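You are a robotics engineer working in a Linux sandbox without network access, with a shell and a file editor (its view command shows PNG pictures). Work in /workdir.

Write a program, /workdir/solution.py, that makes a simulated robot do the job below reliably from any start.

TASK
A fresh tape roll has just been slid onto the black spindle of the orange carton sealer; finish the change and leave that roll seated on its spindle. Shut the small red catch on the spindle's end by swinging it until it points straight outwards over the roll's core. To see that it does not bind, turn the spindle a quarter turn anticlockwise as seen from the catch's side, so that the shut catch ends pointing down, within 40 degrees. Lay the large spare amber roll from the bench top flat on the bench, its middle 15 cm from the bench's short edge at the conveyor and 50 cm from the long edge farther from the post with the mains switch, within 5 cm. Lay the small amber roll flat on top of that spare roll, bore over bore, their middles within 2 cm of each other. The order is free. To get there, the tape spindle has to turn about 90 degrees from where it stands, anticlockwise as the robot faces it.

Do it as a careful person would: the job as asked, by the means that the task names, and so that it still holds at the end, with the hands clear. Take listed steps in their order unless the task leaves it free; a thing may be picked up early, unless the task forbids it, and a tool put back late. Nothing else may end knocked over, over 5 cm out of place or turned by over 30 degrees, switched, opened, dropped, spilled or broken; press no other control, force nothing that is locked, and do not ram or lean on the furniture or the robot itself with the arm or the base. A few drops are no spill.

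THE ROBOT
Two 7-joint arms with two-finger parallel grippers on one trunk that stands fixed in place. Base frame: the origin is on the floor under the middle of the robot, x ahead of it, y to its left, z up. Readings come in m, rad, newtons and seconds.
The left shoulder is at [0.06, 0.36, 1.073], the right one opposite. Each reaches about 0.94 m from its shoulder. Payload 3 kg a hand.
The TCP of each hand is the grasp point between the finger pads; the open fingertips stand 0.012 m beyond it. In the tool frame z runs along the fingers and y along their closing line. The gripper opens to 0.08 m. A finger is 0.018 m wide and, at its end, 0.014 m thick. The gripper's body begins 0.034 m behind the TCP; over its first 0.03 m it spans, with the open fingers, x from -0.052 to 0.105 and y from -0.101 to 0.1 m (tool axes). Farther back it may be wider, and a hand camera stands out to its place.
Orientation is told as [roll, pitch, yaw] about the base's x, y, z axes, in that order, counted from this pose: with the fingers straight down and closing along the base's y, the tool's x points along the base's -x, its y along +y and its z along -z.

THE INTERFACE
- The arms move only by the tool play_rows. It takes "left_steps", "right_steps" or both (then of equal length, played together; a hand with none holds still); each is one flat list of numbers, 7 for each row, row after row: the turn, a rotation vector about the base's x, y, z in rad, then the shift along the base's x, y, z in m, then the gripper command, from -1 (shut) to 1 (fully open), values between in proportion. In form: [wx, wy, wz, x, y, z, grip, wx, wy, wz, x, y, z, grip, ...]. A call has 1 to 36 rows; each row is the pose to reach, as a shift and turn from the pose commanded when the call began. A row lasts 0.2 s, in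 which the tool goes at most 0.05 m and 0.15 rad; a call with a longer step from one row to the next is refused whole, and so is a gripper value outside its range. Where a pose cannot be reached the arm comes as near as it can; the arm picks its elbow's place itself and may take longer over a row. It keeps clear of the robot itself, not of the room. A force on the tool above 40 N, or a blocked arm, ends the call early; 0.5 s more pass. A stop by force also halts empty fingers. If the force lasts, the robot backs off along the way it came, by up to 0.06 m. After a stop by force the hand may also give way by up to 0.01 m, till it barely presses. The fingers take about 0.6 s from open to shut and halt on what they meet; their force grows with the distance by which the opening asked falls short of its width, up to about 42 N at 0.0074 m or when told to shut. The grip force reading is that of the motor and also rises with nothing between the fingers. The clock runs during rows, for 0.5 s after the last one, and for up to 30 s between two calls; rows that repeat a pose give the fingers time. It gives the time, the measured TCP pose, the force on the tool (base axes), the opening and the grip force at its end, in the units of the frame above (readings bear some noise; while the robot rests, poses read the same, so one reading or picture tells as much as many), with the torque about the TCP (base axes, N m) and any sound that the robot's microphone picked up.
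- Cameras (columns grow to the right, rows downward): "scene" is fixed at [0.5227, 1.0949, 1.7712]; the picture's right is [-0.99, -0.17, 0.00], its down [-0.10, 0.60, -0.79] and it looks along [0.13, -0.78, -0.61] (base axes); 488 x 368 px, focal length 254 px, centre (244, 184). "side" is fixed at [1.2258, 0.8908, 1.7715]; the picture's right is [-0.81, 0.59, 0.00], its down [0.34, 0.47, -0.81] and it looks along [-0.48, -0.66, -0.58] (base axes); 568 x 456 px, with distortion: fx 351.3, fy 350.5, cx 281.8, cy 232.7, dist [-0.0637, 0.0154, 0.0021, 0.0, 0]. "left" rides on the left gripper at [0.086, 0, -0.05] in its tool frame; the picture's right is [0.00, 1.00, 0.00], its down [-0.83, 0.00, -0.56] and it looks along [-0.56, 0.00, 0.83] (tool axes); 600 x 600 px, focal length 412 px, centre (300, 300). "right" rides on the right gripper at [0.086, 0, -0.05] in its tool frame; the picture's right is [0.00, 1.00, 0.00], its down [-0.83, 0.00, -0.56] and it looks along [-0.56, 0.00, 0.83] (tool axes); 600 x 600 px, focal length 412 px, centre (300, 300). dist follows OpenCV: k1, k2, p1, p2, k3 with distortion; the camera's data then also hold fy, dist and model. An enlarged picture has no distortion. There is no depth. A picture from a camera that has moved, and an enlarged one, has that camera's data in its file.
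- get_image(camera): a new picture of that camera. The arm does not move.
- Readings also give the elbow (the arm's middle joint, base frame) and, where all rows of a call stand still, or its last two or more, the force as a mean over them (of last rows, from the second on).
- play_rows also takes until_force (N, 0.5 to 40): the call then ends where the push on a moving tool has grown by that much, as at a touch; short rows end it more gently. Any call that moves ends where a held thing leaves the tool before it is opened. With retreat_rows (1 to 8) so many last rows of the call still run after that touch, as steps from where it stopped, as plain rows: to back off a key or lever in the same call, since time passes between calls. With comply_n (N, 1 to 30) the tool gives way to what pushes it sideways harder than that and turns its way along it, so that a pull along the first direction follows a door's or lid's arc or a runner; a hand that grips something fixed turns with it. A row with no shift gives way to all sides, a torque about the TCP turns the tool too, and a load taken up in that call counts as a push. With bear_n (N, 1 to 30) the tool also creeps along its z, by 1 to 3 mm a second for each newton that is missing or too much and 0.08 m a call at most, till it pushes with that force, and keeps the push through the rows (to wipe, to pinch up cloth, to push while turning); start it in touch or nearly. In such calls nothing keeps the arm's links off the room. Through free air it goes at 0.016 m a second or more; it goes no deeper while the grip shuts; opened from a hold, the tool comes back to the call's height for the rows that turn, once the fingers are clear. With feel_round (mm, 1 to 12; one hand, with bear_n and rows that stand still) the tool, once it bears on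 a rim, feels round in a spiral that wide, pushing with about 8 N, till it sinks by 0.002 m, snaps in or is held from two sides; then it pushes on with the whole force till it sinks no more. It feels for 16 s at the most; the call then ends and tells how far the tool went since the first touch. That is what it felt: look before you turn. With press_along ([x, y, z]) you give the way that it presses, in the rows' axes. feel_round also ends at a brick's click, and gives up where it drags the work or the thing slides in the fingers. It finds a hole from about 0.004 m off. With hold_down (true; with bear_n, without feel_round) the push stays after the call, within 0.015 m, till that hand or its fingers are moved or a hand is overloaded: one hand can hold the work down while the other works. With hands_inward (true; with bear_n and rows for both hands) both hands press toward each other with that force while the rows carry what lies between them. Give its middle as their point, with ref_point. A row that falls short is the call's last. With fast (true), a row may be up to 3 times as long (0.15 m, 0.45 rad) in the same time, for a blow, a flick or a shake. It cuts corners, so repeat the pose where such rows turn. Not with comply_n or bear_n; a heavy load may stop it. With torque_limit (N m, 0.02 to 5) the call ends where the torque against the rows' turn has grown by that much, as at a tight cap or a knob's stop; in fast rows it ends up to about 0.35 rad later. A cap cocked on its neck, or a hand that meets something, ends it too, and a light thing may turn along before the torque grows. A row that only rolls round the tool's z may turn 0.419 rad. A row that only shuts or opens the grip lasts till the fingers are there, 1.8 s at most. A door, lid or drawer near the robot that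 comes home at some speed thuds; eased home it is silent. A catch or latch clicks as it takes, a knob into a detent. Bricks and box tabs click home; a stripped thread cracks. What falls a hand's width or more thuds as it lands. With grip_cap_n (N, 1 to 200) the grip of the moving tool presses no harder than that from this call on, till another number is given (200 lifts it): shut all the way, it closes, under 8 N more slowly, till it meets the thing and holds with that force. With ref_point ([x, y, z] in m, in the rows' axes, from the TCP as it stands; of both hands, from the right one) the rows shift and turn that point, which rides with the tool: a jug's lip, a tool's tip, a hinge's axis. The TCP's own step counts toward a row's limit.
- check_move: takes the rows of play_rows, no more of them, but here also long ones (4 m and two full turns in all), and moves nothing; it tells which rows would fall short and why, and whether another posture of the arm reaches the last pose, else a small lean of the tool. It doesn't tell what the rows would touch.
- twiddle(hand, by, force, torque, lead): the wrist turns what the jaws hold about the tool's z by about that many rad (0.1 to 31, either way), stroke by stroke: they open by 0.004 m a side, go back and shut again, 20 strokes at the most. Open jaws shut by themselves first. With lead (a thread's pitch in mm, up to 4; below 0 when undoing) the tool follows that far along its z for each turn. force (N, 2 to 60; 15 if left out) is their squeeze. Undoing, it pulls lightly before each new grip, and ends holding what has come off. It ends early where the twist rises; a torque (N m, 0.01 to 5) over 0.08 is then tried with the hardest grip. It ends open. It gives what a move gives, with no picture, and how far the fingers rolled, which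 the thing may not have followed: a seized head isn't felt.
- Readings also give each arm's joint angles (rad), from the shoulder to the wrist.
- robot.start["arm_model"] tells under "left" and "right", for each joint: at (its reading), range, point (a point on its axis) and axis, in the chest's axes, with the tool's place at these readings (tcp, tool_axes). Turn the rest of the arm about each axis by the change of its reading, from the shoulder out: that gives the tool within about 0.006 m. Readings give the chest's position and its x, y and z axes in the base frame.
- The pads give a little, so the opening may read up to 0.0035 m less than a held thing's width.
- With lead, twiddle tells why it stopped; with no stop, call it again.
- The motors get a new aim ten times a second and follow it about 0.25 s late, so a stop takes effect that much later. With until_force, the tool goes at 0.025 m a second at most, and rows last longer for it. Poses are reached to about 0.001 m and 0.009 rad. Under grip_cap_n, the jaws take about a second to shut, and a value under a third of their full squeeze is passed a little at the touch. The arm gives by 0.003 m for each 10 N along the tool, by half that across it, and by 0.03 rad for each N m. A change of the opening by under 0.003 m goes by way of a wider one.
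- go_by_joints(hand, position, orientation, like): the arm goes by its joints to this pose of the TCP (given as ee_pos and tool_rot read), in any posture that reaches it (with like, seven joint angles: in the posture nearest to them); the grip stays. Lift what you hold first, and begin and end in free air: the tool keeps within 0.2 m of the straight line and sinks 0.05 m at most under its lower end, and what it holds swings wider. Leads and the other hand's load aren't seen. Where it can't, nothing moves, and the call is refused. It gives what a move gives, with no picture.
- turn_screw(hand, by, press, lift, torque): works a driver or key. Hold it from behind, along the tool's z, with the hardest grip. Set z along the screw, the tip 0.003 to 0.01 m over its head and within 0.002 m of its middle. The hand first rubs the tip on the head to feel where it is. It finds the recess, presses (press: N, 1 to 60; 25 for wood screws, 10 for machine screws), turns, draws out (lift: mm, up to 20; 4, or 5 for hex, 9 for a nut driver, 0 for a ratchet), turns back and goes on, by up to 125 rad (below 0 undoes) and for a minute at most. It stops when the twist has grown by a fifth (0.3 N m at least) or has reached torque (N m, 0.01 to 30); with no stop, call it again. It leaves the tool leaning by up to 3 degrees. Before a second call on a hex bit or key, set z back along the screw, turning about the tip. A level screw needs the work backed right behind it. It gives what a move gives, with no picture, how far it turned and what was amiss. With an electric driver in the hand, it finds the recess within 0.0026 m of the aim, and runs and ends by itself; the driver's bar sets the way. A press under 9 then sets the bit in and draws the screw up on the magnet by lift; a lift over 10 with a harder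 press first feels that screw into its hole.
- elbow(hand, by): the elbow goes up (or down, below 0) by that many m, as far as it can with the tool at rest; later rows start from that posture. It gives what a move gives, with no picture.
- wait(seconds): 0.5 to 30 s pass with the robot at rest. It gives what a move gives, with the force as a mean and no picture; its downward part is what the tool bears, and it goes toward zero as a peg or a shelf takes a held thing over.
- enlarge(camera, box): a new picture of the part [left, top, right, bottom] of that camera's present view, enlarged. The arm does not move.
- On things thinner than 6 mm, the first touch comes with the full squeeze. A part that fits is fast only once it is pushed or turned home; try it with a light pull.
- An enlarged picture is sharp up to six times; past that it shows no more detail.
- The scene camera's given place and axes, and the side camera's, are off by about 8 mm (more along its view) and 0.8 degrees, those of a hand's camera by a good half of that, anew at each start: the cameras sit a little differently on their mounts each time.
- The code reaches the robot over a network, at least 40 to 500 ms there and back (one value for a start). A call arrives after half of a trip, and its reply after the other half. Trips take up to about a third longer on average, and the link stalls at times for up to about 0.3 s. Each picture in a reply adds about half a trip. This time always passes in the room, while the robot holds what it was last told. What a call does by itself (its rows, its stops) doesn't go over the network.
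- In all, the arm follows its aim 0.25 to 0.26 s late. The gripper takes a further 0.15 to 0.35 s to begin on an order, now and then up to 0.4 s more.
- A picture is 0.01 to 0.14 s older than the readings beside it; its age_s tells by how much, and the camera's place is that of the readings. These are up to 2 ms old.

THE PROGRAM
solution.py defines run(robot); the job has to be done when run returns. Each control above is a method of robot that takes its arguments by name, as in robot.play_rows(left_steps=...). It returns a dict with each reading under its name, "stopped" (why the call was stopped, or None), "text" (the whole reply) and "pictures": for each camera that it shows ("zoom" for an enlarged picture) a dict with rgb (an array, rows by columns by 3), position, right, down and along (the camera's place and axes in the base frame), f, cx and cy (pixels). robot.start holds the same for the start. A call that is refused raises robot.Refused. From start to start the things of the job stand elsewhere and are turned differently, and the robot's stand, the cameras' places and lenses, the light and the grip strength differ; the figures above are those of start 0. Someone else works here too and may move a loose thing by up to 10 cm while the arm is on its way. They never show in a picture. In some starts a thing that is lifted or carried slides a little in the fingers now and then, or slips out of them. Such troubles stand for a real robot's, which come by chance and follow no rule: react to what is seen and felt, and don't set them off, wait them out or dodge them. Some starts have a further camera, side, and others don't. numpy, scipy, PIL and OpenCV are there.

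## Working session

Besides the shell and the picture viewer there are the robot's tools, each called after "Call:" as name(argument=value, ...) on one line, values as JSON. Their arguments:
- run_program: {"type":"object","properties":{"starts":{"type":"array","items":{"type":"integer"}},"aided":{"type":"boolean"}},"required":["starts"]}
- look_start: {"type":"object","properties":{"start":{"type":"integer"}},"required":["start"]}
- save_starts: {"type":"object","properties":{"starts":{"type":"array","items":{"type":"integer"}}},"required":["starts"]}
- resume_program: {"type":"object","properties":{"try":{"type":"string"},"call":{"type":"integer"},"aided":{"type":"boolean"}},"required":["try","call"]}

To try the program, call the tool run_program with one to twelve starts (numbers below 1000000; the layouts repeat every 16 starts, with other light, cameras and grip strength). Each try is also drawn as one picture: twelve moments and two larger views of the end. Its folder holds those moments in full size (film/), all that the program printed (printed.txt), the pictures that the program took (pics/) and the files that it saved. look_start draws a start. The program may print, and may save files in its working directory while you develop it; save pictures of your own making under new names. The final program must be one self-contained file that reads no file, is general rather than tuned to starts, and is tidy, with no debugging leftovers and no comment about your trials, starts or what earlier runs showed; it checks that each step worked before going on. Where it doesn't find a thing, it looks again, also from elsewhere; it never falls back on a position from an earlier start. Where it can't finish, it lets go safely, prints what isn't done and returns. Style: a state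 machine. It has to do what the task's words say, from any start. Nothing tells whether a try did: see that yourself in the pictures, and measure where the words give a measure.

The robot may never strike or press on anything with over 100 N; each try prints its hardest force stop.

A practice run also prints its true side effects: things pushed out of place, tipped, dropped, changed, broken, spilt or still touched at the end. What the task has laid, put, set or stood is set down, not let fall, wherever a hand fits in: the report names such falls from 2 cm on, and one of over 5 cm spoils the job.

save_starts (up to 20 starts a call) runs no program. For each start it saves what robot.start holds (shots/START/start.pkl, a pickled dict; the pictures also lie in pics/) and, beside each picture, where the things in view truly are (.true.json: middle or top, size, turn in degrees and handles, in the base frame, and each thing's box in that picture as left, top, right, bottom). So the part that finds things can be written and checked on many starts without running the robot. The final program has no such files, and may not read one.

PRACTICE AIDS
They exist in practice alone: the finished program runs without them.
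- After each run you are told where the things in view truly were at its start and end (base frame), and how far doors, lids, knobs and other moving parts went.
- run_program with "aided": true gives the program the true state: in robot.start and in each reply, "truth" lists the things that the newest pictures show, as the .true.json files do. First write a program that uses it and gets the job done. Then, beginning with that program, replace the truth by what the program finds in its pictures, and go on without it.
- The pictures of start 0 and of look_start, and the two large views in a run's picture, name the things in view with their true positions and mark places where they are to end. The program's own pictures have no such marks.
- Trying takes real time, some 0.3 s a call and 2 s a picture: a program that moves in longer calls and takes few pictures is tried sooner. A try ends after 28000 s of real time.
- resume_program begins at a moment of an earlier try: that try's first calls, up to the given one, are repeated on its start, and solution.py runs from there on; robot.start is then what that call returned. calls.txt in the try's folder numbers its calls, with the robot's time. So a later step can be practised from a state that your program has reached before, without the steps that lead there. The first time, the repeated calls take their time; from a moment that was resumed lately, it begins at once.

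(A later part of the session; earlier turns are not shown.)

View /workdir/pics/a.png

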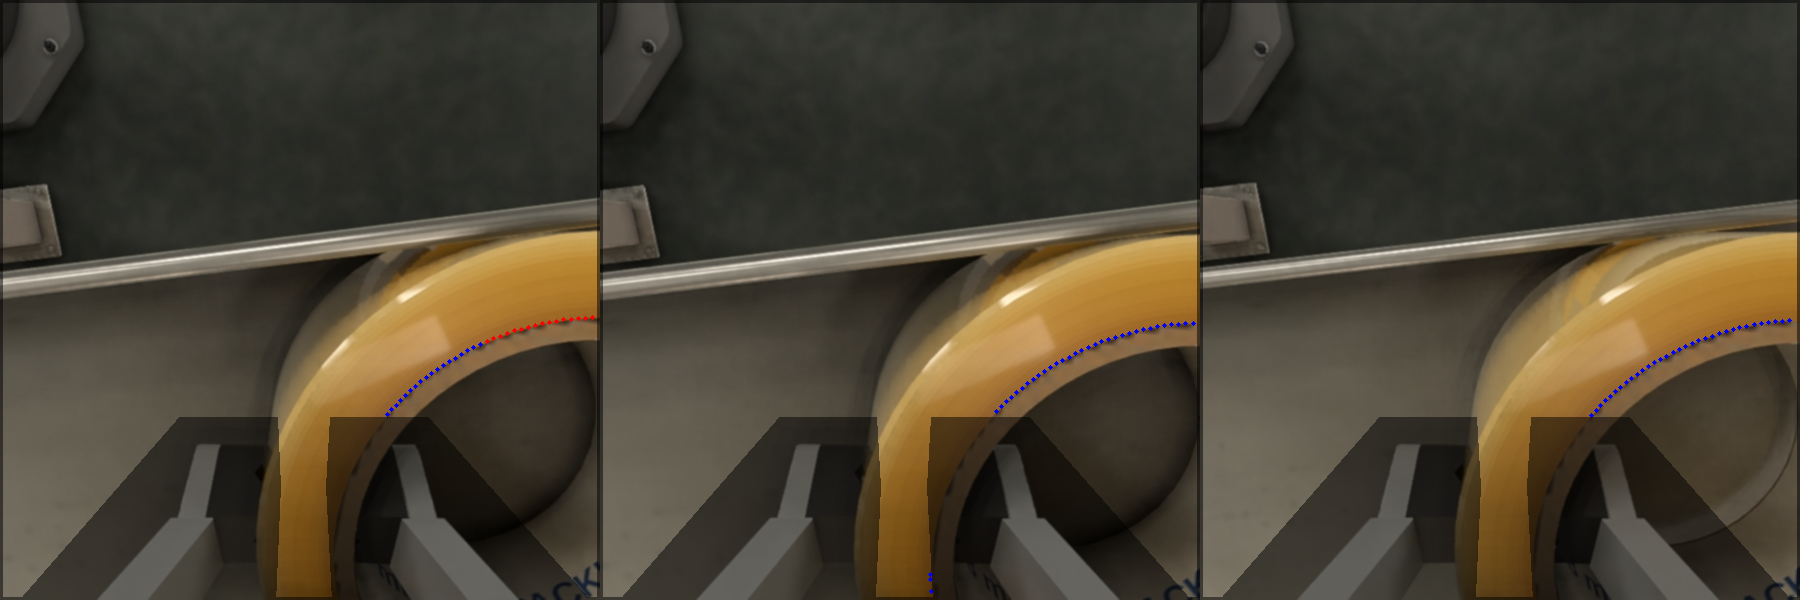

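```bash
cd /workdir/dev && wc -l part*.py debug.py && cat build.sh && cat part1.py
```

```text
  373 part1.py
   77 part1b.py
  273 part2.py
  313 part3.py
   44 debug.py
 1080 total
#!/bin/bash
cd /workdir/dev
cat part1.py part1b.py part2.py part3.py > ../solution.py
if [ "$1" = debug ]; then cat debug.py >> ../solution.py; echo "SKIP_SPINDLE = False" >> ../solution.py; fi
if [ "$1" = rolls ]; then cat debug.py >> ../solution.py; echo "SKIP_SPINDLE = True" >> ../solution.py; fi
cd ..; python3 -c "import solution"
"""Finish the tape change at the carton sealer and stack the two spare rolls on the bench.

The right hand shuts the catch and turns the spindle; the left hand moves the rolls. Each hand
first works out how its camera sits on its mount, from several views of the same roll.
Lengths are in metres, angles in radians, places in the base frame.
"""
from collections import namedtuple

import cv2
import numpy as np
from scipy.ndimage import map_coordinates
from scipy.optimize import least_squares
from scipy.spatial import cKDTree
from scipy.spatial.transform import Rotation

AHEAD, LEFT, UP = np.eye(3)
DEG = np.pi / 180

# The hand, in its tool frame.
FINGERS_DOWN = np.diag([-1.0, 1.0, -1.0])
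CAMERA_PLACE = np.array([0.086, 0.0, -0.05])
CAMERA_AXES = np.array([[0.0, -0.827, -0.562], [1.0, 0.0, 0.0], [0.0, -0.562, 0.827]])
MOUNT_DOUBT = np.array([0.005, 0.005, 0.005, 0.008, 0.008, 0.008])
FULL_GAP = 0.08
HAND_OUTLINE = np.array([(x, side * y, z) for side in (-1, 1) for x, y, z in (
    (0.03, 0.1, -0.05), (-0.03, 0.1, -0.09), (0.105, 0.03, -0.05), (-0.055, 0.04, -0.19))])

# The tape rolls: radius of the amber face, and the opening with which its wall is taken.
Roll = namedtuple("Roll", "name radius opening")
LARGE = Roll("large roll", 0.1042, 0.08)
SMALL = Roll("small roll", 0.0545, 0.042)
BORE_RADIUS = 0.0375
CORE_RADIUS = 0.0416
ROLL_WIDTH = 0.048
GRIP_DEPTH = 0.013

# The spindle and its catch. The catch is a bar with a fin on it: two boxes, each given by its
# spans along the catch, across it and out from the spindle's end, counted from the pivot.
ROLL_SAG = 0.002
SPINDLE_END = 0.014
PIVOT_RADIUS = 0.022
CATCH_BOXES = (((-0.005, 0.0257), (-0.004, 0.004), (0.001, 0.004)),
               ((-0.005, 0.0165), (-0.0016, 0.0016), (0.004, 0.0228)))
CATCH_ROUNDING = 0.001
FIN_MIDDLE = 0.006
FIN_GRIP_HEIGHT = 0.0205

# The job: the spare roll's distances from the short edge and the far long edge of the bench.
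FROM_SHORT_EDGE = 0.15
FROM_FAR_EDGE = 0.50


def norm(vector):
    return np.linalg.norm(vector, axis=-1)


def unit(vector):
    return vector / norm(vector)[..., None]


def turn(vector):
    """The rotation matrix of a rotation vector."""
    return Rotation.from_rotvec(vector).as_matrix()


def heading(angle):
    """The level direction at this angle from straight ahead."""
    return np.stack([np.cos(angle), np.sin(angle), 0 * angle], axis=-1)


def wrap(angle):
    return (angle + np.pi) % (2 * np.pi) - np.pi


def plane_axes(normal):
    """Two axes across the normal, the second a quarter turn anticlockwise from the first."""
    first = unit(np.cross(UP if abs(normal[2]) < 0.7 else AHEAD, normal))
    return np.array([first, np.cross(normal, first)])


def spokes(normal, angles):
    """Directions at these angles in the plane across the normal."""
    return np.stack([np.cos(angles), np.sin(angles)], axis=-1) @ plane_axes(normal)


def sample(image, pixels):
    return map_coordinates(image, [pixels[..., 1], pixels[..., 0]], order=1)


def disc(size):
    return cv2.getStructuringElement(cv2.MORPH_ELLIPSE, (size, size))


# ---------------------------------------------------------------------------------- pictures

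class View:
    """A picture from a hand's camera. The mount is the camera's shift and turn off its place."""

    def __init__(self, picture, gap, mount):
        self.f = picture["f"]
        self.centre = np.array([picture["cx"], picture["cy"]]) - 0.5
        self.given_origin = np.array(picture["position"], float)
        self.given_axes = Rotation.from_matrix(
            np.column_stack([picture[key] for key in ("right", "down", "along")])).as_matrix()
        self.set_mount(mount)
        rgb = np.asarray(picture["rgb"], np.float32)
        if picture.get("dist") is not None:
            lens = np.array([[self.f, 0, self.centre[0]],
                             [0, picture.get("fy", self.f), self.centre[1]], [0, 0, 1]])
            square = lens.copy()
            square[1, 1] = self.f
            rgb = cv2.undistort(rgb, lens, np.array(picture["dist"], float), None, square)
        self.rgb = cv2.GaussianBlur(rgb, (0, 0), 0.8)
        red, green, blue = cv2.split(self.rgb)
        self.chroma = red - blue
        self.hue = (green - blue) / np.maximum(self.chroma, 1)
        self.saturation = self.chroma / np.maximum(red, 50)
        self.amber = np.clip((self.saturation - 0.27) / 0.25, 0, 1) * (abs(self.hue - 0.6) < 0.38)
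        self.clear = self._clear_of_fingers(gap, mount)

    def _clear_of_fingers(self, gap, mount):
        clear = np.zeros(self.chroma.shape, np.float32)
        clear[3:-3, 3:-3] = 1
        for side in (-1, 1):
            corners = np.array([(x, side * (gap / 2 + y), z) for x in (-0.013, 0.013)
                                for y, z in ((-0.003, 0.015), (0.018, 0.015),
                                             (-0.003, -0.034), (0.04, -0.034))])
            seen = ((corners - CAMERA_PLACE) @ CAMERA_AXES - mount[:3]) @ turn(mount[3:])
            outline = self.centre + self.f * seen[:, :2] / seen[:, 2:]
            cv2.fillConvexPoly(clear, cv2.convexHull(outline.astype(np.int32)), 0)
        return clear

    def set_mount(self, mount):
        self.origin = self.given_origin + self.given_axes @ mount[:3]
        self.axes = self.given_axes @ turn(mount[3:])

    def pixels(self, points):
        seen = (points - self.origin) @ self.axes
        return self.centre + self.f * seen[..., :2] / np.maximum(seen[..., 2:], 1e-3)

    def on_plane(self, pixels, point, normal):
        """Where the sight lines of these pixels meet a plane."""
        flat = (pixels - self.centre) / self.f
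        rays = flat @ self.axes[:, :2].T + self.axes[:, 2]
        return self.origin + rays * ((point - self.origin) @ normal / (rays @ normal))[..., None]


# ------------------------------------------------------------------------------------- rolls

Face = namedtuple("Face", "roll centre normal")
Edges = namedtuple("Edges", "pixels radii expected")
FACE_DOUBT = np.array([0.015, 0.015, 0.015, 0.15, 0.15])


def face_edges(view, face, reach, parts=("rim", "core")):
    """Where the amber ends, within reach of where these parts of the face are expected."""
    outward = spokes(face.normal, np.linspace(0, 2 * np.pi, 240, endpoint=False))
    side_hidden = outward @ (view.origin - face.centre) < face.roll.radius
    circles = [{"rim": (face.roll.radius, outward[side_hidden], 1),
                "core": (CORE_RADIUS, outward, -1)}[part] for part in parts]
    radii = np.concatenate([np.full(len(ways), radius) for radius, ways, _ in circles])
    points = face.centre + np.vstack([radius * ways for radius, ways, _ in circles])
    off_amber = np.vstack([sign * ways for _, ways, sign in circles])
    start = view.pixels(points)
    stride = view.pixels(points + reach * off_amber) - start
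    span = np.maximum(norm(stride), 3.0)
    way = stride / np.maximum(norm(stride), 1e-9)[:, None]
    steps = np.linspace(-1, 1, 41)
    probes = start[:, None] + steps[:, None] * (span[:, None] * way)[:, None]
    inner, outer = probes - 1.5 * way[:, None], probes + 1.5 * way[:, None]
    drop = sample(view.chroma, inner) - sample(view.chroma, outer)
    drop *= sample(view.clear, probes) > 0.99
    best, rows = drop.argmax(axis=1), np.arange(len(radii))
    peak = drop[rows, best]
    in_sight = sample(view.clear, start) > 0.99
    bright = sample(view.rgb[..., 0], inner[rows, best])
    found = in_sight & (peak > 6 + 0.07 * bright) & (abs(steps[best]) < 1)
    weight = np.maximum(drop - 0.8 * peak[:, None], 0) * (abs(steps - steps[best, None]) < 0.5)
    offset = weight @ steps / np.maximum(weight.sum(axis=1), 1e-9)
    pixels = start + (offset * span)[:, None] * way
    return Edges(pixels[found], radii[found], int(in_sight.sum()))


def edge_errors(view, face, edges):
    """How far each edge lies off its circle, in units of the error to be expected."""
    points = view.on_plane(edges.pixels, face.centre, face.normal)
    tolerance = 0.0002 + 0.5 * norm(face.centre - view.origin) / view.f
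    return (norm(points - face.centre) - edges.radii) / tolerance


def agreement(view, face, edges):
    """The share of the face's outline in sight that the picture bears out."""
    return np.sum(abs(edge_errors(view, face, edges)) < 2.5) / max(edges.expected, 25)


def moved(face, change):
    """The face shifted along its two axes and its normal, and tipped towards its two axes."""
    change = np.pad(change, (0, 5 - len(change)))
    axes = plane_axes(face.normal)
    return Face(face.roll, face.centre + change[:2] @ axes + change[2] * face.normal,
                unit(face.normal + change[3:] @ axes))


def fit_face(view, guess, freedoms, parts=("rim", "core"), reaches=(0.008, 0.004, 0.002)):
    """Fit the first freedoms of a face to the picture; gives the face and its agreement."""
    doubt = FACE_DOUBT[:freedoms]
    face, change = guess, np.zeros(freedoms)
    for reach in reaches:
        edges = face_edges(view, face, reach, parts)
        if len(edges.radii) < 12:
            return guess, 0.0
        change = least_squares(
            lambda step: np.append(edge_errors(view, moved(guess, step), edges), step / doubt),
            change, bounds=(-3 * doubt, 3 * doubt), x_scale=doubt, max_nfev=25,
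            loss="cauchy", f_scale=reach / 0.0015).x
        face = moved(guess, change)
    return face, agreement(view, face, edges)


def face_candidates(view, roll, point, normal, span, count=1):
    """The places in a plane, within span of a point, that look most like this roll's face."""
    cell = 0.003
    half = int((span + roll.radius) / cell)
    ticks = np.arange(-half, half + 1) * cell
    grid = point + np.stack(np.meshgrid(ticks, ticks), axis=-1) @ plane_axes(normal)
    pixels = np.clip(view.pixels(grid), -9, 9999).astype(np.float32)
    clear = cv2.remap(view.clear, pixels, None, cv2.INTER_LINEAR)
    amber = cv2.remap(view.amber, pixels, None, cv2.INTER_LINEAR) * clear
    reach = int((roll.radius + 0.02) / cell)
    radius = np.hypot(*np.mgrid[-reach:reach + 1, -reach:reach + 1]) * cell
    score = np.zeros_like(amber)
    for inner, outer, weight in ((CORE_RADIUS, roll.radius, 1.0), (0, BORE_RADIUS, -0.6),
                                 (roll.radius + 0.003, roll.radius + 0.018, -0.4)):
        ring = ((radius >= inner) & (radius <= outer)).astype(np.float32)
        ring /= ring.sum()
        share, seen = (cv2.filter2D(image, -1, ring, borderType=cv2.BORDER_CONSTANT)
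                       for image in (amber, clear))
        score += weight * share / np.maximum(seen, 0.6 if weight > 0 else 0.2)
    found = []
    for _ in range(count):
        row, column = np.unravel_index(score.argmax(), score.shape)
        if score[row, column] > 0.3:
            found.append((float(score[row, column]), Face(roll, grid[row, column], normal)))
        cv2.circle(score, (int(column), int(row)), reach, 0, -1)
    return found


def find_large_face(view, normal, points, span):
    """Find a large roll's face of about this normal, in the planes through these points."""
    found = [hit for point in points for hit in face_candidates(view, LARGE, point, normal, span)]
    for _, guess in sorted(found, key=lambda hit: -hit[0])[:3]:
        face, _ = fit_face(view, guess, 3, reaches=(0.012, 0.006))
        face, quality = fit_face(view, face, 5)
        if quality > 0.55:
            return face
    return None


def calibrate(sightings):
    """Fit the camera's mount and one face to all its (view, face) sightings together.

    Gives the mount, the face and the poorest agreement among the sightings.
    """
    seen = [(view, face_edges(view, face, 0.002)) for view, face in sightings]

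    def place(values):
        for view, _ in seen:
            view.set_mount(values[:6])
        return moved(sightings[-1][1], values[6:])

    def errors(values):
        face = place(values)
        return np.concatenate([edge_errors(view, face, edges) for view, edges in seen]
                              + [values[:6] / MOUNT_DOUBT])

    values = np.zeros(11)
    for loss in ("soft_l1", "cauchy"):
        values = least_squares(errors, values, loss=loss, f_scale=1.5, x_scale=0.001).x
    face = place(values)
    return values[:6], face, min(agreement(view, face, edges) for view, edges in seen)


def find_spare_roll(view, near, span):
    """Find the large roll lying flat within span of a point at the height of its upper face."""
    guesses = [guess for _, guess in face_candidates(view, LARGE, near, UP, span, 2)]
    for guess in guesses + [Face(LARGE, near, UP)]:
        face, quality = fit_face(view, guess, 2, ["rim"], (0.016, 0.008, 0.004, 0.002))
        if quality > 0.65:
            return face
    return None


def find_small_roll(view, large, near, span):
    """Find the small roll within span of a point, lying on the bench or on the large roll."""
    fits = []
    for level, parts in ((0, ["rim", "core"]), (1, ["core"])):
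        point = np.append(near[:2], large.centre[2] + level * ROLL_WIDTH)
        guesses = [guess for _, guess in face_candidates(view, SMALL, point, UP, span, 3)]
        for guess in guesses + [Face(SMALL, point, UP)]:
            face, quality = fit_face(view, guess, 2, parts)
            apart = norm((face.centre - large.centre)[:2])
            if apart < LARGE.radius if level else apart > LARGE.radius + SMALL.radius - 0.01:
                fits.append((quality, face))
    quality, face = max(fits, key=lambda fit: fit[0], default=(0, None))
    return face if quality > 0.65 else None


# ------------------------------------------------------------------------------------- catch

class Spindle(namedtuple("Spindle", "end normal angle opening")):
    """The middle of the spindle's end, its outward axis, the direction of the catch's pivot and
    how far the catch stands open, clockwise from pointing straight outwards."""

    @property
    def pivot(self):
        return self.end + PIVOT_RADIUS * spokes(self.normal, self.angle)

    @property
    def catch_axes(self):
        """Along the catch, across it and out from the spindle's end."""
        along = spokes(self.normal, self.angle - self.opening)
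        return np.array([along, np.cross(self.normal, along), self.normal])

    @property
    def turn_left(self):
        """The anticlockwise turn that brings the pivot straight under the spindle's axis."""
        return wrap(-np.pi / 2 - self.angle)


SUPPORT_WAYS = heading(np.linspace(0, 2 * np.pi, 24, endpoint=False))[:, :2]
CATCH_CORNERS = np.array([(a, b, c) for box in CATCH_BOXES
                          for a in box[0] for b in box[1] for c in box[2]])


def catch_outline(view, end):
    """How far the red patch on the spindle's end extends in each direction of the picture."""
    red = (view.saturation > 0.3) & (view.hue < 0.22) & (view.chroma > 20)
    rows, columns = np.indices(red.shape)
    middle = view.pixels(end)
    scale = view.f / norm(end - view.origin)
    red &= np.hypot(columns - middle[0], rows - middle[1]) < 0.062 * scale
    red = cv2.morphologyEx(red.astype(np.uint8), cv2.MORPH_OPEN, disc(3))
    count, labels, stats, _ = cv2.connectedComponentsWithStats(red)
    if count < 2 or stats[1:, cv2.CC_STAT_AREA].max() < (0.008 * scale) ** 2:
        return None
    patch = labels == 1 + stats[1:, cv2.CC_STAT_AREA].argmax()
    return (np.column_stack([columns[patch], rows[patch]]) @ SUPPORT_WAYS.T).max(axis=0)


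def find_catch(views, face):
    """Fit the spindle and its catch to views of the roll that hangs on it, or give None."""
    end = face.centre + ROLL_SAG * UP + SPINDLE_END * face.normal
    outlines = [(view, catch_outline(view, end)) for view in views]
    outlines = [(view, outline) for view, outline in outlines if outline is not None]
    if not outlines:
        return None

    def errors(angles):
        spindle = Spindle(end, face.normal, *angles)
        corners = spindle.pivot + CATCH_CORNERS @ spindle.catch_axes
        return np.concatenate([
            ((view.pixels(corners) @ SUPPORT_WAYS.T).max(axis=0) - outline)
            * norm(spindle.pivot - view.origin) / view.f + CATCH_ROUNDING
            for view, outline in outlines]) / 0.001

    guesses = [(angle * DEG, opening * DEG)
               for angle in range(0, 360, 12) for opening in range(0, 121, 20)]
    guess = min(guesses, key=lambda angles: abs(errors(angles)).sum())
    fit = least_squares(errors, guess, loss="cauchy", f_scale=0.7)
    if np.median(abs(fit.fun)) > 1.2:
        return None
    return Spindle(end, face.normal, *fit.x)
```

```bash
cd /workdir/dev && cat part1b.py part2.py
```

```text
# ------------------------------------------------------------------------------------- bench

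class Bench(namedtuple("Bench", "corner axes depth clutter")):
    """The top's corner between its far and short edges, the directions from these two edges into
    the bench, the distance between the long edges, and points not seen to be bare."""

    @property
    def goal(self):
        """Where the middle of the large roll's upper face is to end."""
        return self.corner + [FROM_FAR_EDGE, FROM_SHORT_EDGE] @ self.axes + ROLL_WIDTH * UP

    def from_short_edge(self, points):
        return (points - self.corner) @ self.axes[1]

    def from_edges(self, points):
        far = (points - self.corner) @ self.axes[0]
        return np.minimum(np.minimum(far, self.depth - far), self.from_short_edge(points))

    def from_clutter(self, points):
        return self.clutter.query(points[..., :2], distance_upper_bound=1.0)[0]


def bare_top(view, faces):
    """Masks of the smooth grey area of the picture around these rolls, and of the rolls."""
    shade = np.log(cv2.GaussianBlur(view.rgb.mean(axis=2), (0, 0), 1.0) + 25)
    smooth = (np.hypot(*np.gradient(shade)) < 0.016) & (view.saturation < 0.3) & (view.clear > 0)
    _, labels = cv2.connectedComponents(
        cv2.morphologyEx(smooth.astype(np.uint8), cv2.MORPH_OPEN, disc(11)))
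    rolls = np.zeros(labels.shape, np.uint8)
    for face in faces:
        rim = face.centre + (face.roll.radius + 0.02) * spokes(UP, np.arange(0, 6.3, 0.1))
        outline = view.pixels(np.vstack([rim, rim - ROLL_WIDTH * UP]))
        cv2.fillConvexPoly(rolls, cv2.convexHull(outline.astype(np.int32)), 1)
    around = labels[(cv2.dilate(rolls, disc(31)) > 0) & (labels > 0)]
    top = labels == np.bincount(around, minlength=1).argmax()
    return cv2.dilate(top.astype(np.uint8), disc(7)), rolls


def find_bench(view, faces):
    """Find the edges of the top that these rolls lie on, and what else stands there, or None."""
    top, rolls = bare_top(view, faces)
    base = faces[0].centre - ROLL_WIDTH * UP
    cell = 0.004
    ticks = np.arange(-0.5, 1.0, cell)
    grid = base + np.stack(np.meshgrid(ticks, ticks, [0.0]), axis=-1)[:, :, 0]
    pixels = np.clip(view.pixels(grid), -9, 9999).astype(np.float32)
    top, rolls, clear = (cv2.remap(image, pixels, None, cv2.INTER_NEAREST)
                         for image in (top, rolls, view.clear))
    border = (top > cv2.erode(top, disc(3))) & (cv2.erode(clear - rolls, disc(9)) > 0)
    points = grid[border] - base

    def edge(way):
        """The length and the distance of the longest straight stretch of border that way."""
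        offsets = np.sort(points @ way)
        offsets = offsets[offsets > 0.05]
        if len(offsets) == 0:
            return 0.0, 0.0
        counts = np.searchsorted(offsets, offsets + 3 * cell) - np.arange(len(offsets))
        return counts.max() * cell, offsets[counts.argmax() + counts.max() // 2]

    def edges(yaw):
        return np.array([edge(heading(yaw + side)) for side in (0, -np.pi / 2, np.pi)])

    yaws = np.arange(-20, 20.1, 0.5) * DEG
    lengths = np.array([edges(yaw)[:, 0].sum() for yaw in yaws])
    yaw = yaws[lengths > 0.97 * lengths.max()].mean() if lengths.max() else 0.0
    lengths, (far, short, near) = edges(yaw).T
    if lengths.min() < 0.2 or far + near < FROM_FAR_EDGE + LARGE.radius:
        return None
    axes = heading(yaw + np.array([np.pi, np.pi / 2]))
    bench = Bench(base - [far, short] @ axes, axes, far + near, None)
    covered = (top == 0) & (rolls == 0) & (bench.from_edges(grid) > 0.04)
    _, labels, stats, _ = cv2.connectedComponentsWithStats(covered.astype(np.uint8))
    covered &= stats[labels, cv2.CC_STAT_AREA] * cell ** 2 > 0.008
    return bench._replace(clutter=cKDTree(grid[covered][:, :2]))


# -------------------------------------------------------------------------------------- arms

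class Setback(Exception):
    """A step did not work out."""


class Arm:
    """An arm with its gripper and its camera."""

    ROW_SHIFT = 0.025
    ROW_TURN = 0.1
    GUARDED_ROW_SHIFT = 0.005
    ROWS_PER_CALL = 28
    WRIST_BEHIND_TCP = 0.207
    WRIST_ASIDE = 0.088
    EASY_STRETCH = 0.695

    def __init__(self, robot, side):
        self.robot, self.side = robot, side
        model = robot.start["arm_model"][side]
        self.shoulder = np.add(robot.start["chest position"], model["point"][0])
        self.wrist_range = model["range"][6]
        self.wrist_sense = np.sign(np.dot(model["axis"][6], model["tool_axes"][2]))
        self.mount = np.zeros(6)
        self._read(robot.start)
        self.opening = min(self.gap, FULL_GAP)

    def _read(self, reply):
        self.position = np.array(reply[f"{self.side}_ee_pos"])
        angles = reply[f"{self.side}_tool_rot"]
        self.axes = Rotation.from_euler("xyz", angles).as_matrix() @ FINGERS_DOWN
        self.force = np.array(reply[f"{self.side}_ft_force"])
        self.gap = reply[f"{self.side}_finger_gap"]
        self.wrist = reply[f"{self.side}_joint angles"][6]
        return not reply["stopped"]

    def _play(self, poses, **options):
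        steps = []
        for position, axes in poses:
            steps += [*Rotation.from_matrix(axes @ self.axes.T).as_rotvec(),
                      *(position - self.position), 2 * self.opening / FULL_GAP - 1]
        steps = {f"{self.side}_steps": [float(value) for value in steps]}
        return self._read(self.robot.play_rows(**steps, **options))

    def follow(self, path, length, angle, guard=None):
        """Follow path(share) -> (position, axes); False if a push of guard newtons ends it."""
        options = {"until_force": guard} if guard else {}
        shift = self.GUARDED_ROW_SHIFT if guard else self.ROW_SHIFT
        rows = int(max(length / shift, abs(angle) / self.ROW_TURN)) + 1
        shares = np.arange(1, rows + 1) / rows
        for part in np.array_split(shares, (rows - 1) // self.ROWS_PER_CALL + 1):
            poses = [path(share) for share in part]
            if not self._play(poses + poses[-1:], **options):
                return False
            position, axes = poses[-1]
            if (norm(position - self.position) > 0.012
                    or Rotation.from_matrix(axes @ self.axes.T).magnitude() > 0.045):
                raise Setback(f"the {self.side} arm does not reach its aim")
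        return True

    def move(self, position, axes=None, guard=None):
        """Go straight to a pose, rolling the way that the wrist's range allows."""
        start, start_axes = self.position, self.axes
        axes = start_axes if axes is None else axes
        change = Rotation.from_matrix(start_axes.T @ axes).as_quat()
        roll = wrap(2 * np.arctan2(change[2], change[3]))
        roll = min((roll, roll - np.copysign(2 * np.pi, roll)), key=lambda option: abs(
            self.wrist + self.wrist_sense * option - np.mean(self.wrist_range)))
        lean = Rotation.from_matrix(axes @ (start_axes @ turn(roll * UP)).T).as_rotvec()

        def path(share):
            return (start + share * (position - start),
                    turn(share * lean) @ start_axes @ turn(share * roll * UP))

        return self.follow(path, norm(position - start), abs(roll) + norm(lean), guard)

    def go(self, position, axes=None, guard=None):
        """Move along a way that ought to be free."""
        if not self.move(position, axes, guard):
            raise Setback(f"the {self.side} hand was stopped on its way")

    def swing(self, centre, rotation, guard):
        """Turn the hand about a point; False if a push of guard newtons ends it."""
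        arm, axes = self.position - centre, self.axes

        def path(share):
            return centre + turn(share * rotation) @ arm, turn(share * rotation) @ axes

        return self.follow(path, norm(np.cross(rotation, arm)), norm(rotation), guard)

    def change_posture(self, position, axes, joints):
        orientation = Rotation.from_matrix(axes @ FINGERS_DOWN).as_euler("xyz")
        if not self._read(self.robot.go_by_joints(
                hand=self.side, position=[float(value) for value in position],
                orientation=[float(value) for value in orientation], like=joints)):
            raise Setback(f"the {self.side} arm was stopped on its way")

    def set_fingers(self, opening, **options):
        self.opening = opening
        self._play([(self.position, self.axes)] * 4, **options)

    def shut_fingers(self, force):
        """Close softly until the pads touch, then squeeze."""
        self.set_fingers(0.0, grip_cap_n=6)
        self.set_fingers(0.0, grip_cap_n=force)

    def stretch(self, position, axes):
        """How far the wrist is from the shoulder when the hand has this pose."""
        span = (position - self.shoulder) @ axes
        return np.hypot(span[2] - self.WRIST_BEHIND_TCP, norm(span[:2]) - self.WRIST_ASIDE)

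    def look(self):
        picture = self.robot.get_image(camera=self.side)["pictures"][self.side]
        return View(picture, self.gap, self.mount)

    def look_at(self, target, axes, distance):
        """Look at a point from this distance, or from as near there as the arm easily gets."""
        position = target - axes @ (CAMERA_PLACE + distance * CAMERA_AXES[:, 2])
        while self.stretch(position, axes) > self.EASY_STRETCH:
            position += 0.01 * unit(self.shoulder - position)
        self.go(position, axes)
        return self.look()

    def measure(self, face, viewpoints, least_agreement):
        """Look at a large roll from each (target, axes, distance) to learn the camera's mount
        and the exact place of the roll's face."""
        views = [self.look_at(*viewpoint) for viewpoint in viewpoints]
        faces = [find_large_face(view, face.normal, [face.centre], 0.04) for view in views]
        sightings = [(view, face) for view, face in zip(views, faces) if face]
        if len(sightings) < len(views) - 1:
            raise Setback("the roll is not seen well")
        mount, face, quality = calibrate(sightings)
        if quality < least_agreement:
            raise Setback("the views of the roll disagree")
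        self.mount = mount
        return face


class StateMachine:
    """Each state is a method that gives the next state, or None when the job is done.

    A setback leads to the state recover; too many of them, or too many steps, end the job.
    """

    MOST_SETBACKS = 10
    MOST_STEPS = 120

    def __init__(self, arm):
        self.arm = arm

    def run(self):
        """True if the job was done."""
        state, setbacks = self.begin, 0
        for _ in range(self.MOST_STEPS):
            try:
                state = state()
            except (Setback, self.arm.robot.Refused) as setback:
                print(f"{state.__name__}: {setback}")
                state, setbacks = self.recover, setbacks + 1
            if state is None:
                return True
            if setbacks > self.MOST_SETBACKS:
                break
        try:
            self.let_go()
        except (Setback, self.arm.robot.Refused) as setback:
            print(f"let_go: {setback}")
        return False


# ------------------------------------------------------------------------ the job at the sealer

class SpindleJob(StateMachine):
    """Shut the catch, then turn the spindle until the catch points down."""

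    FACING_AHEAD = np.array([[0.0, 0.0, 1.0], [0.0, 1.0, 0.0], [-1.0, 0.0, 0.0]])
    POSTURE = [1.05, -0.85, -0.94, 2.31, -2.5, 0.42, 1.86]
    LOOKOUTS = np.array([(0.5, -0.02, 0.24), (0.46, -0.12, 0.29), (0.46, 0.08, 0.29),
                         (0.46, -0.02, 0.39)])
    MIDDLE_ROLL = 150 * DEG
    OPENING = 0.022

    def __init__(self, arm):
        super().__init__(arm)
        self.face = self.spindle = None
        self.at_catch = False

    def hand_axes(self, roll, lean=0.0):
        """Pointing at the spindle, rolled anticlockwise from having the camera underneath."""
        inward = -self.face.normal
        across = unit(np.cross(UP, inward))
        facing = np.column_stack([np.cross(across, inward), across, inward])
        return facing @ turn(-roll * UP) @ turn(lean * LEFT)

    def begin(self):
        """Point the hand at the sealer."""
        self.arm.change_posture(self.arm.shoulder + self.LOOKOUTS[0],
                                self.FACING_AHEAD @ turn(0.02 * LEFT), self.POSTURE)
        return self.find_roll

    def find_roll(self):
        for lookout in self.LOOKOUTS:
            self.arm.go(self.arm.shoulder + lookout, self.FACING_AHEAD)
            planes = self.arm.position + np.outer(np.arange(0.1, 0.5, 0.03), AHEAD)
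            self.face = find_large_face(self.arm.look(), -AHEAD, planes, 0.25)
            if self.face:
                return self.measure_roll
        raise Setback("no roll is in sight on the sealer")

    def measure_roll(self):
        self.face = self.arm.measure(self.face, [
            (self.face.centre, self.hand_axes(roll * DEG, lean * DEG), distance)
            for roll, lean, distance in ((10, 30, 0.27), (90, 0, 0.3), (130, 30, 0.22),
                                         (200, 0, 0.25), (260, 28, 0.28))], 0.5)
        return self.inspect

    def inspect(self):
        """See whether the roll is seated and how the catch stands, and choose what to do."""
        views = [self.arm.look_at(self.face.centre, self.hand_axes(roll * DEG, 8 * DEG), 0.2)
                 for roll in (230, 140)]
        for view in views:
            face = find_large_face(view, self.face.normal, [self.face.centre], 0.04)
            if not face or norm(face.centre - self.face.centre) > 0.008:
                raise Setback("the roll is not where it was on the spindle")
        self.spindle = find_catch(views, self.face)
        if not self.spindle:
            raise Setback("the catch is not seen well")
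        if self.spindle.opening > 6 * DEG:
            return self.shut_catch
        if abs(self.spindle.turn_left) > 10 * DEG:
            return self.turn_spindle
        return None

    def shut_catch(self):
        self.work_catch(self.spindle.pivot, self.spindle.opening + 1 * DEG)
        return self.inspect

    def turn_spindle(self):
        self.work_catch(self.spindle.end, self.spindle.turn_left)
        return self.inspect

    def work_catch(self, centre, angle):
        """Take the catch by its fin, turn it anticlockwise about a point and let it go."""
        arm, normal = self.arm, self.spindle.normal
        pointing = self.spindle.angle - self.spindle.opening
        off_middle = wrap(2 * (pointing + (angle + np.pi) / 2 - self.MIDDLE_ROLL)) / 2
        axes = self.hand_axes(self.MIDDLE_ROLL + off_middle - angle / 2)
        hold = self.spindle.pivot + [FIN_MIDDLE, 0, FIN_GRIP_HEIGHT] @ self.spindle.catch_axes
        arm.opening = self.OPENING
        arm.go(hold + 0.05 * normal, axes)
        self.at_catch = True
        if not arm.move(hold, axes, guard=5):
            if (arm.position - hold) @ normal > 0.007:
                raise Setback("the fingers met something before they reached the catch")
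            arm.go(arm.position + 0.002 * normal)
        arm.shut_fingers(25)
        if not 0.0015 < arm.gap < 0.01:
            raise Setback("the fingers missed the catch")
        arm.swing(centre, angle * normal, guard=18)
        self.let_go()

    def let_go(self):
        if self.at_catch:
            self.arm.set_fingers(self.OPENING)
            self.arm.go(self.arm.position - 0.06 * self.arm.axes[:, 2])
            self.at_catch = False
        self.arm.opening = FULL_GAP

    def recover(self):
        self.let_go()
        return self.find_roll if self.arm.axes[:, 2] @ AHEAD > 0.7 else self.begin
```

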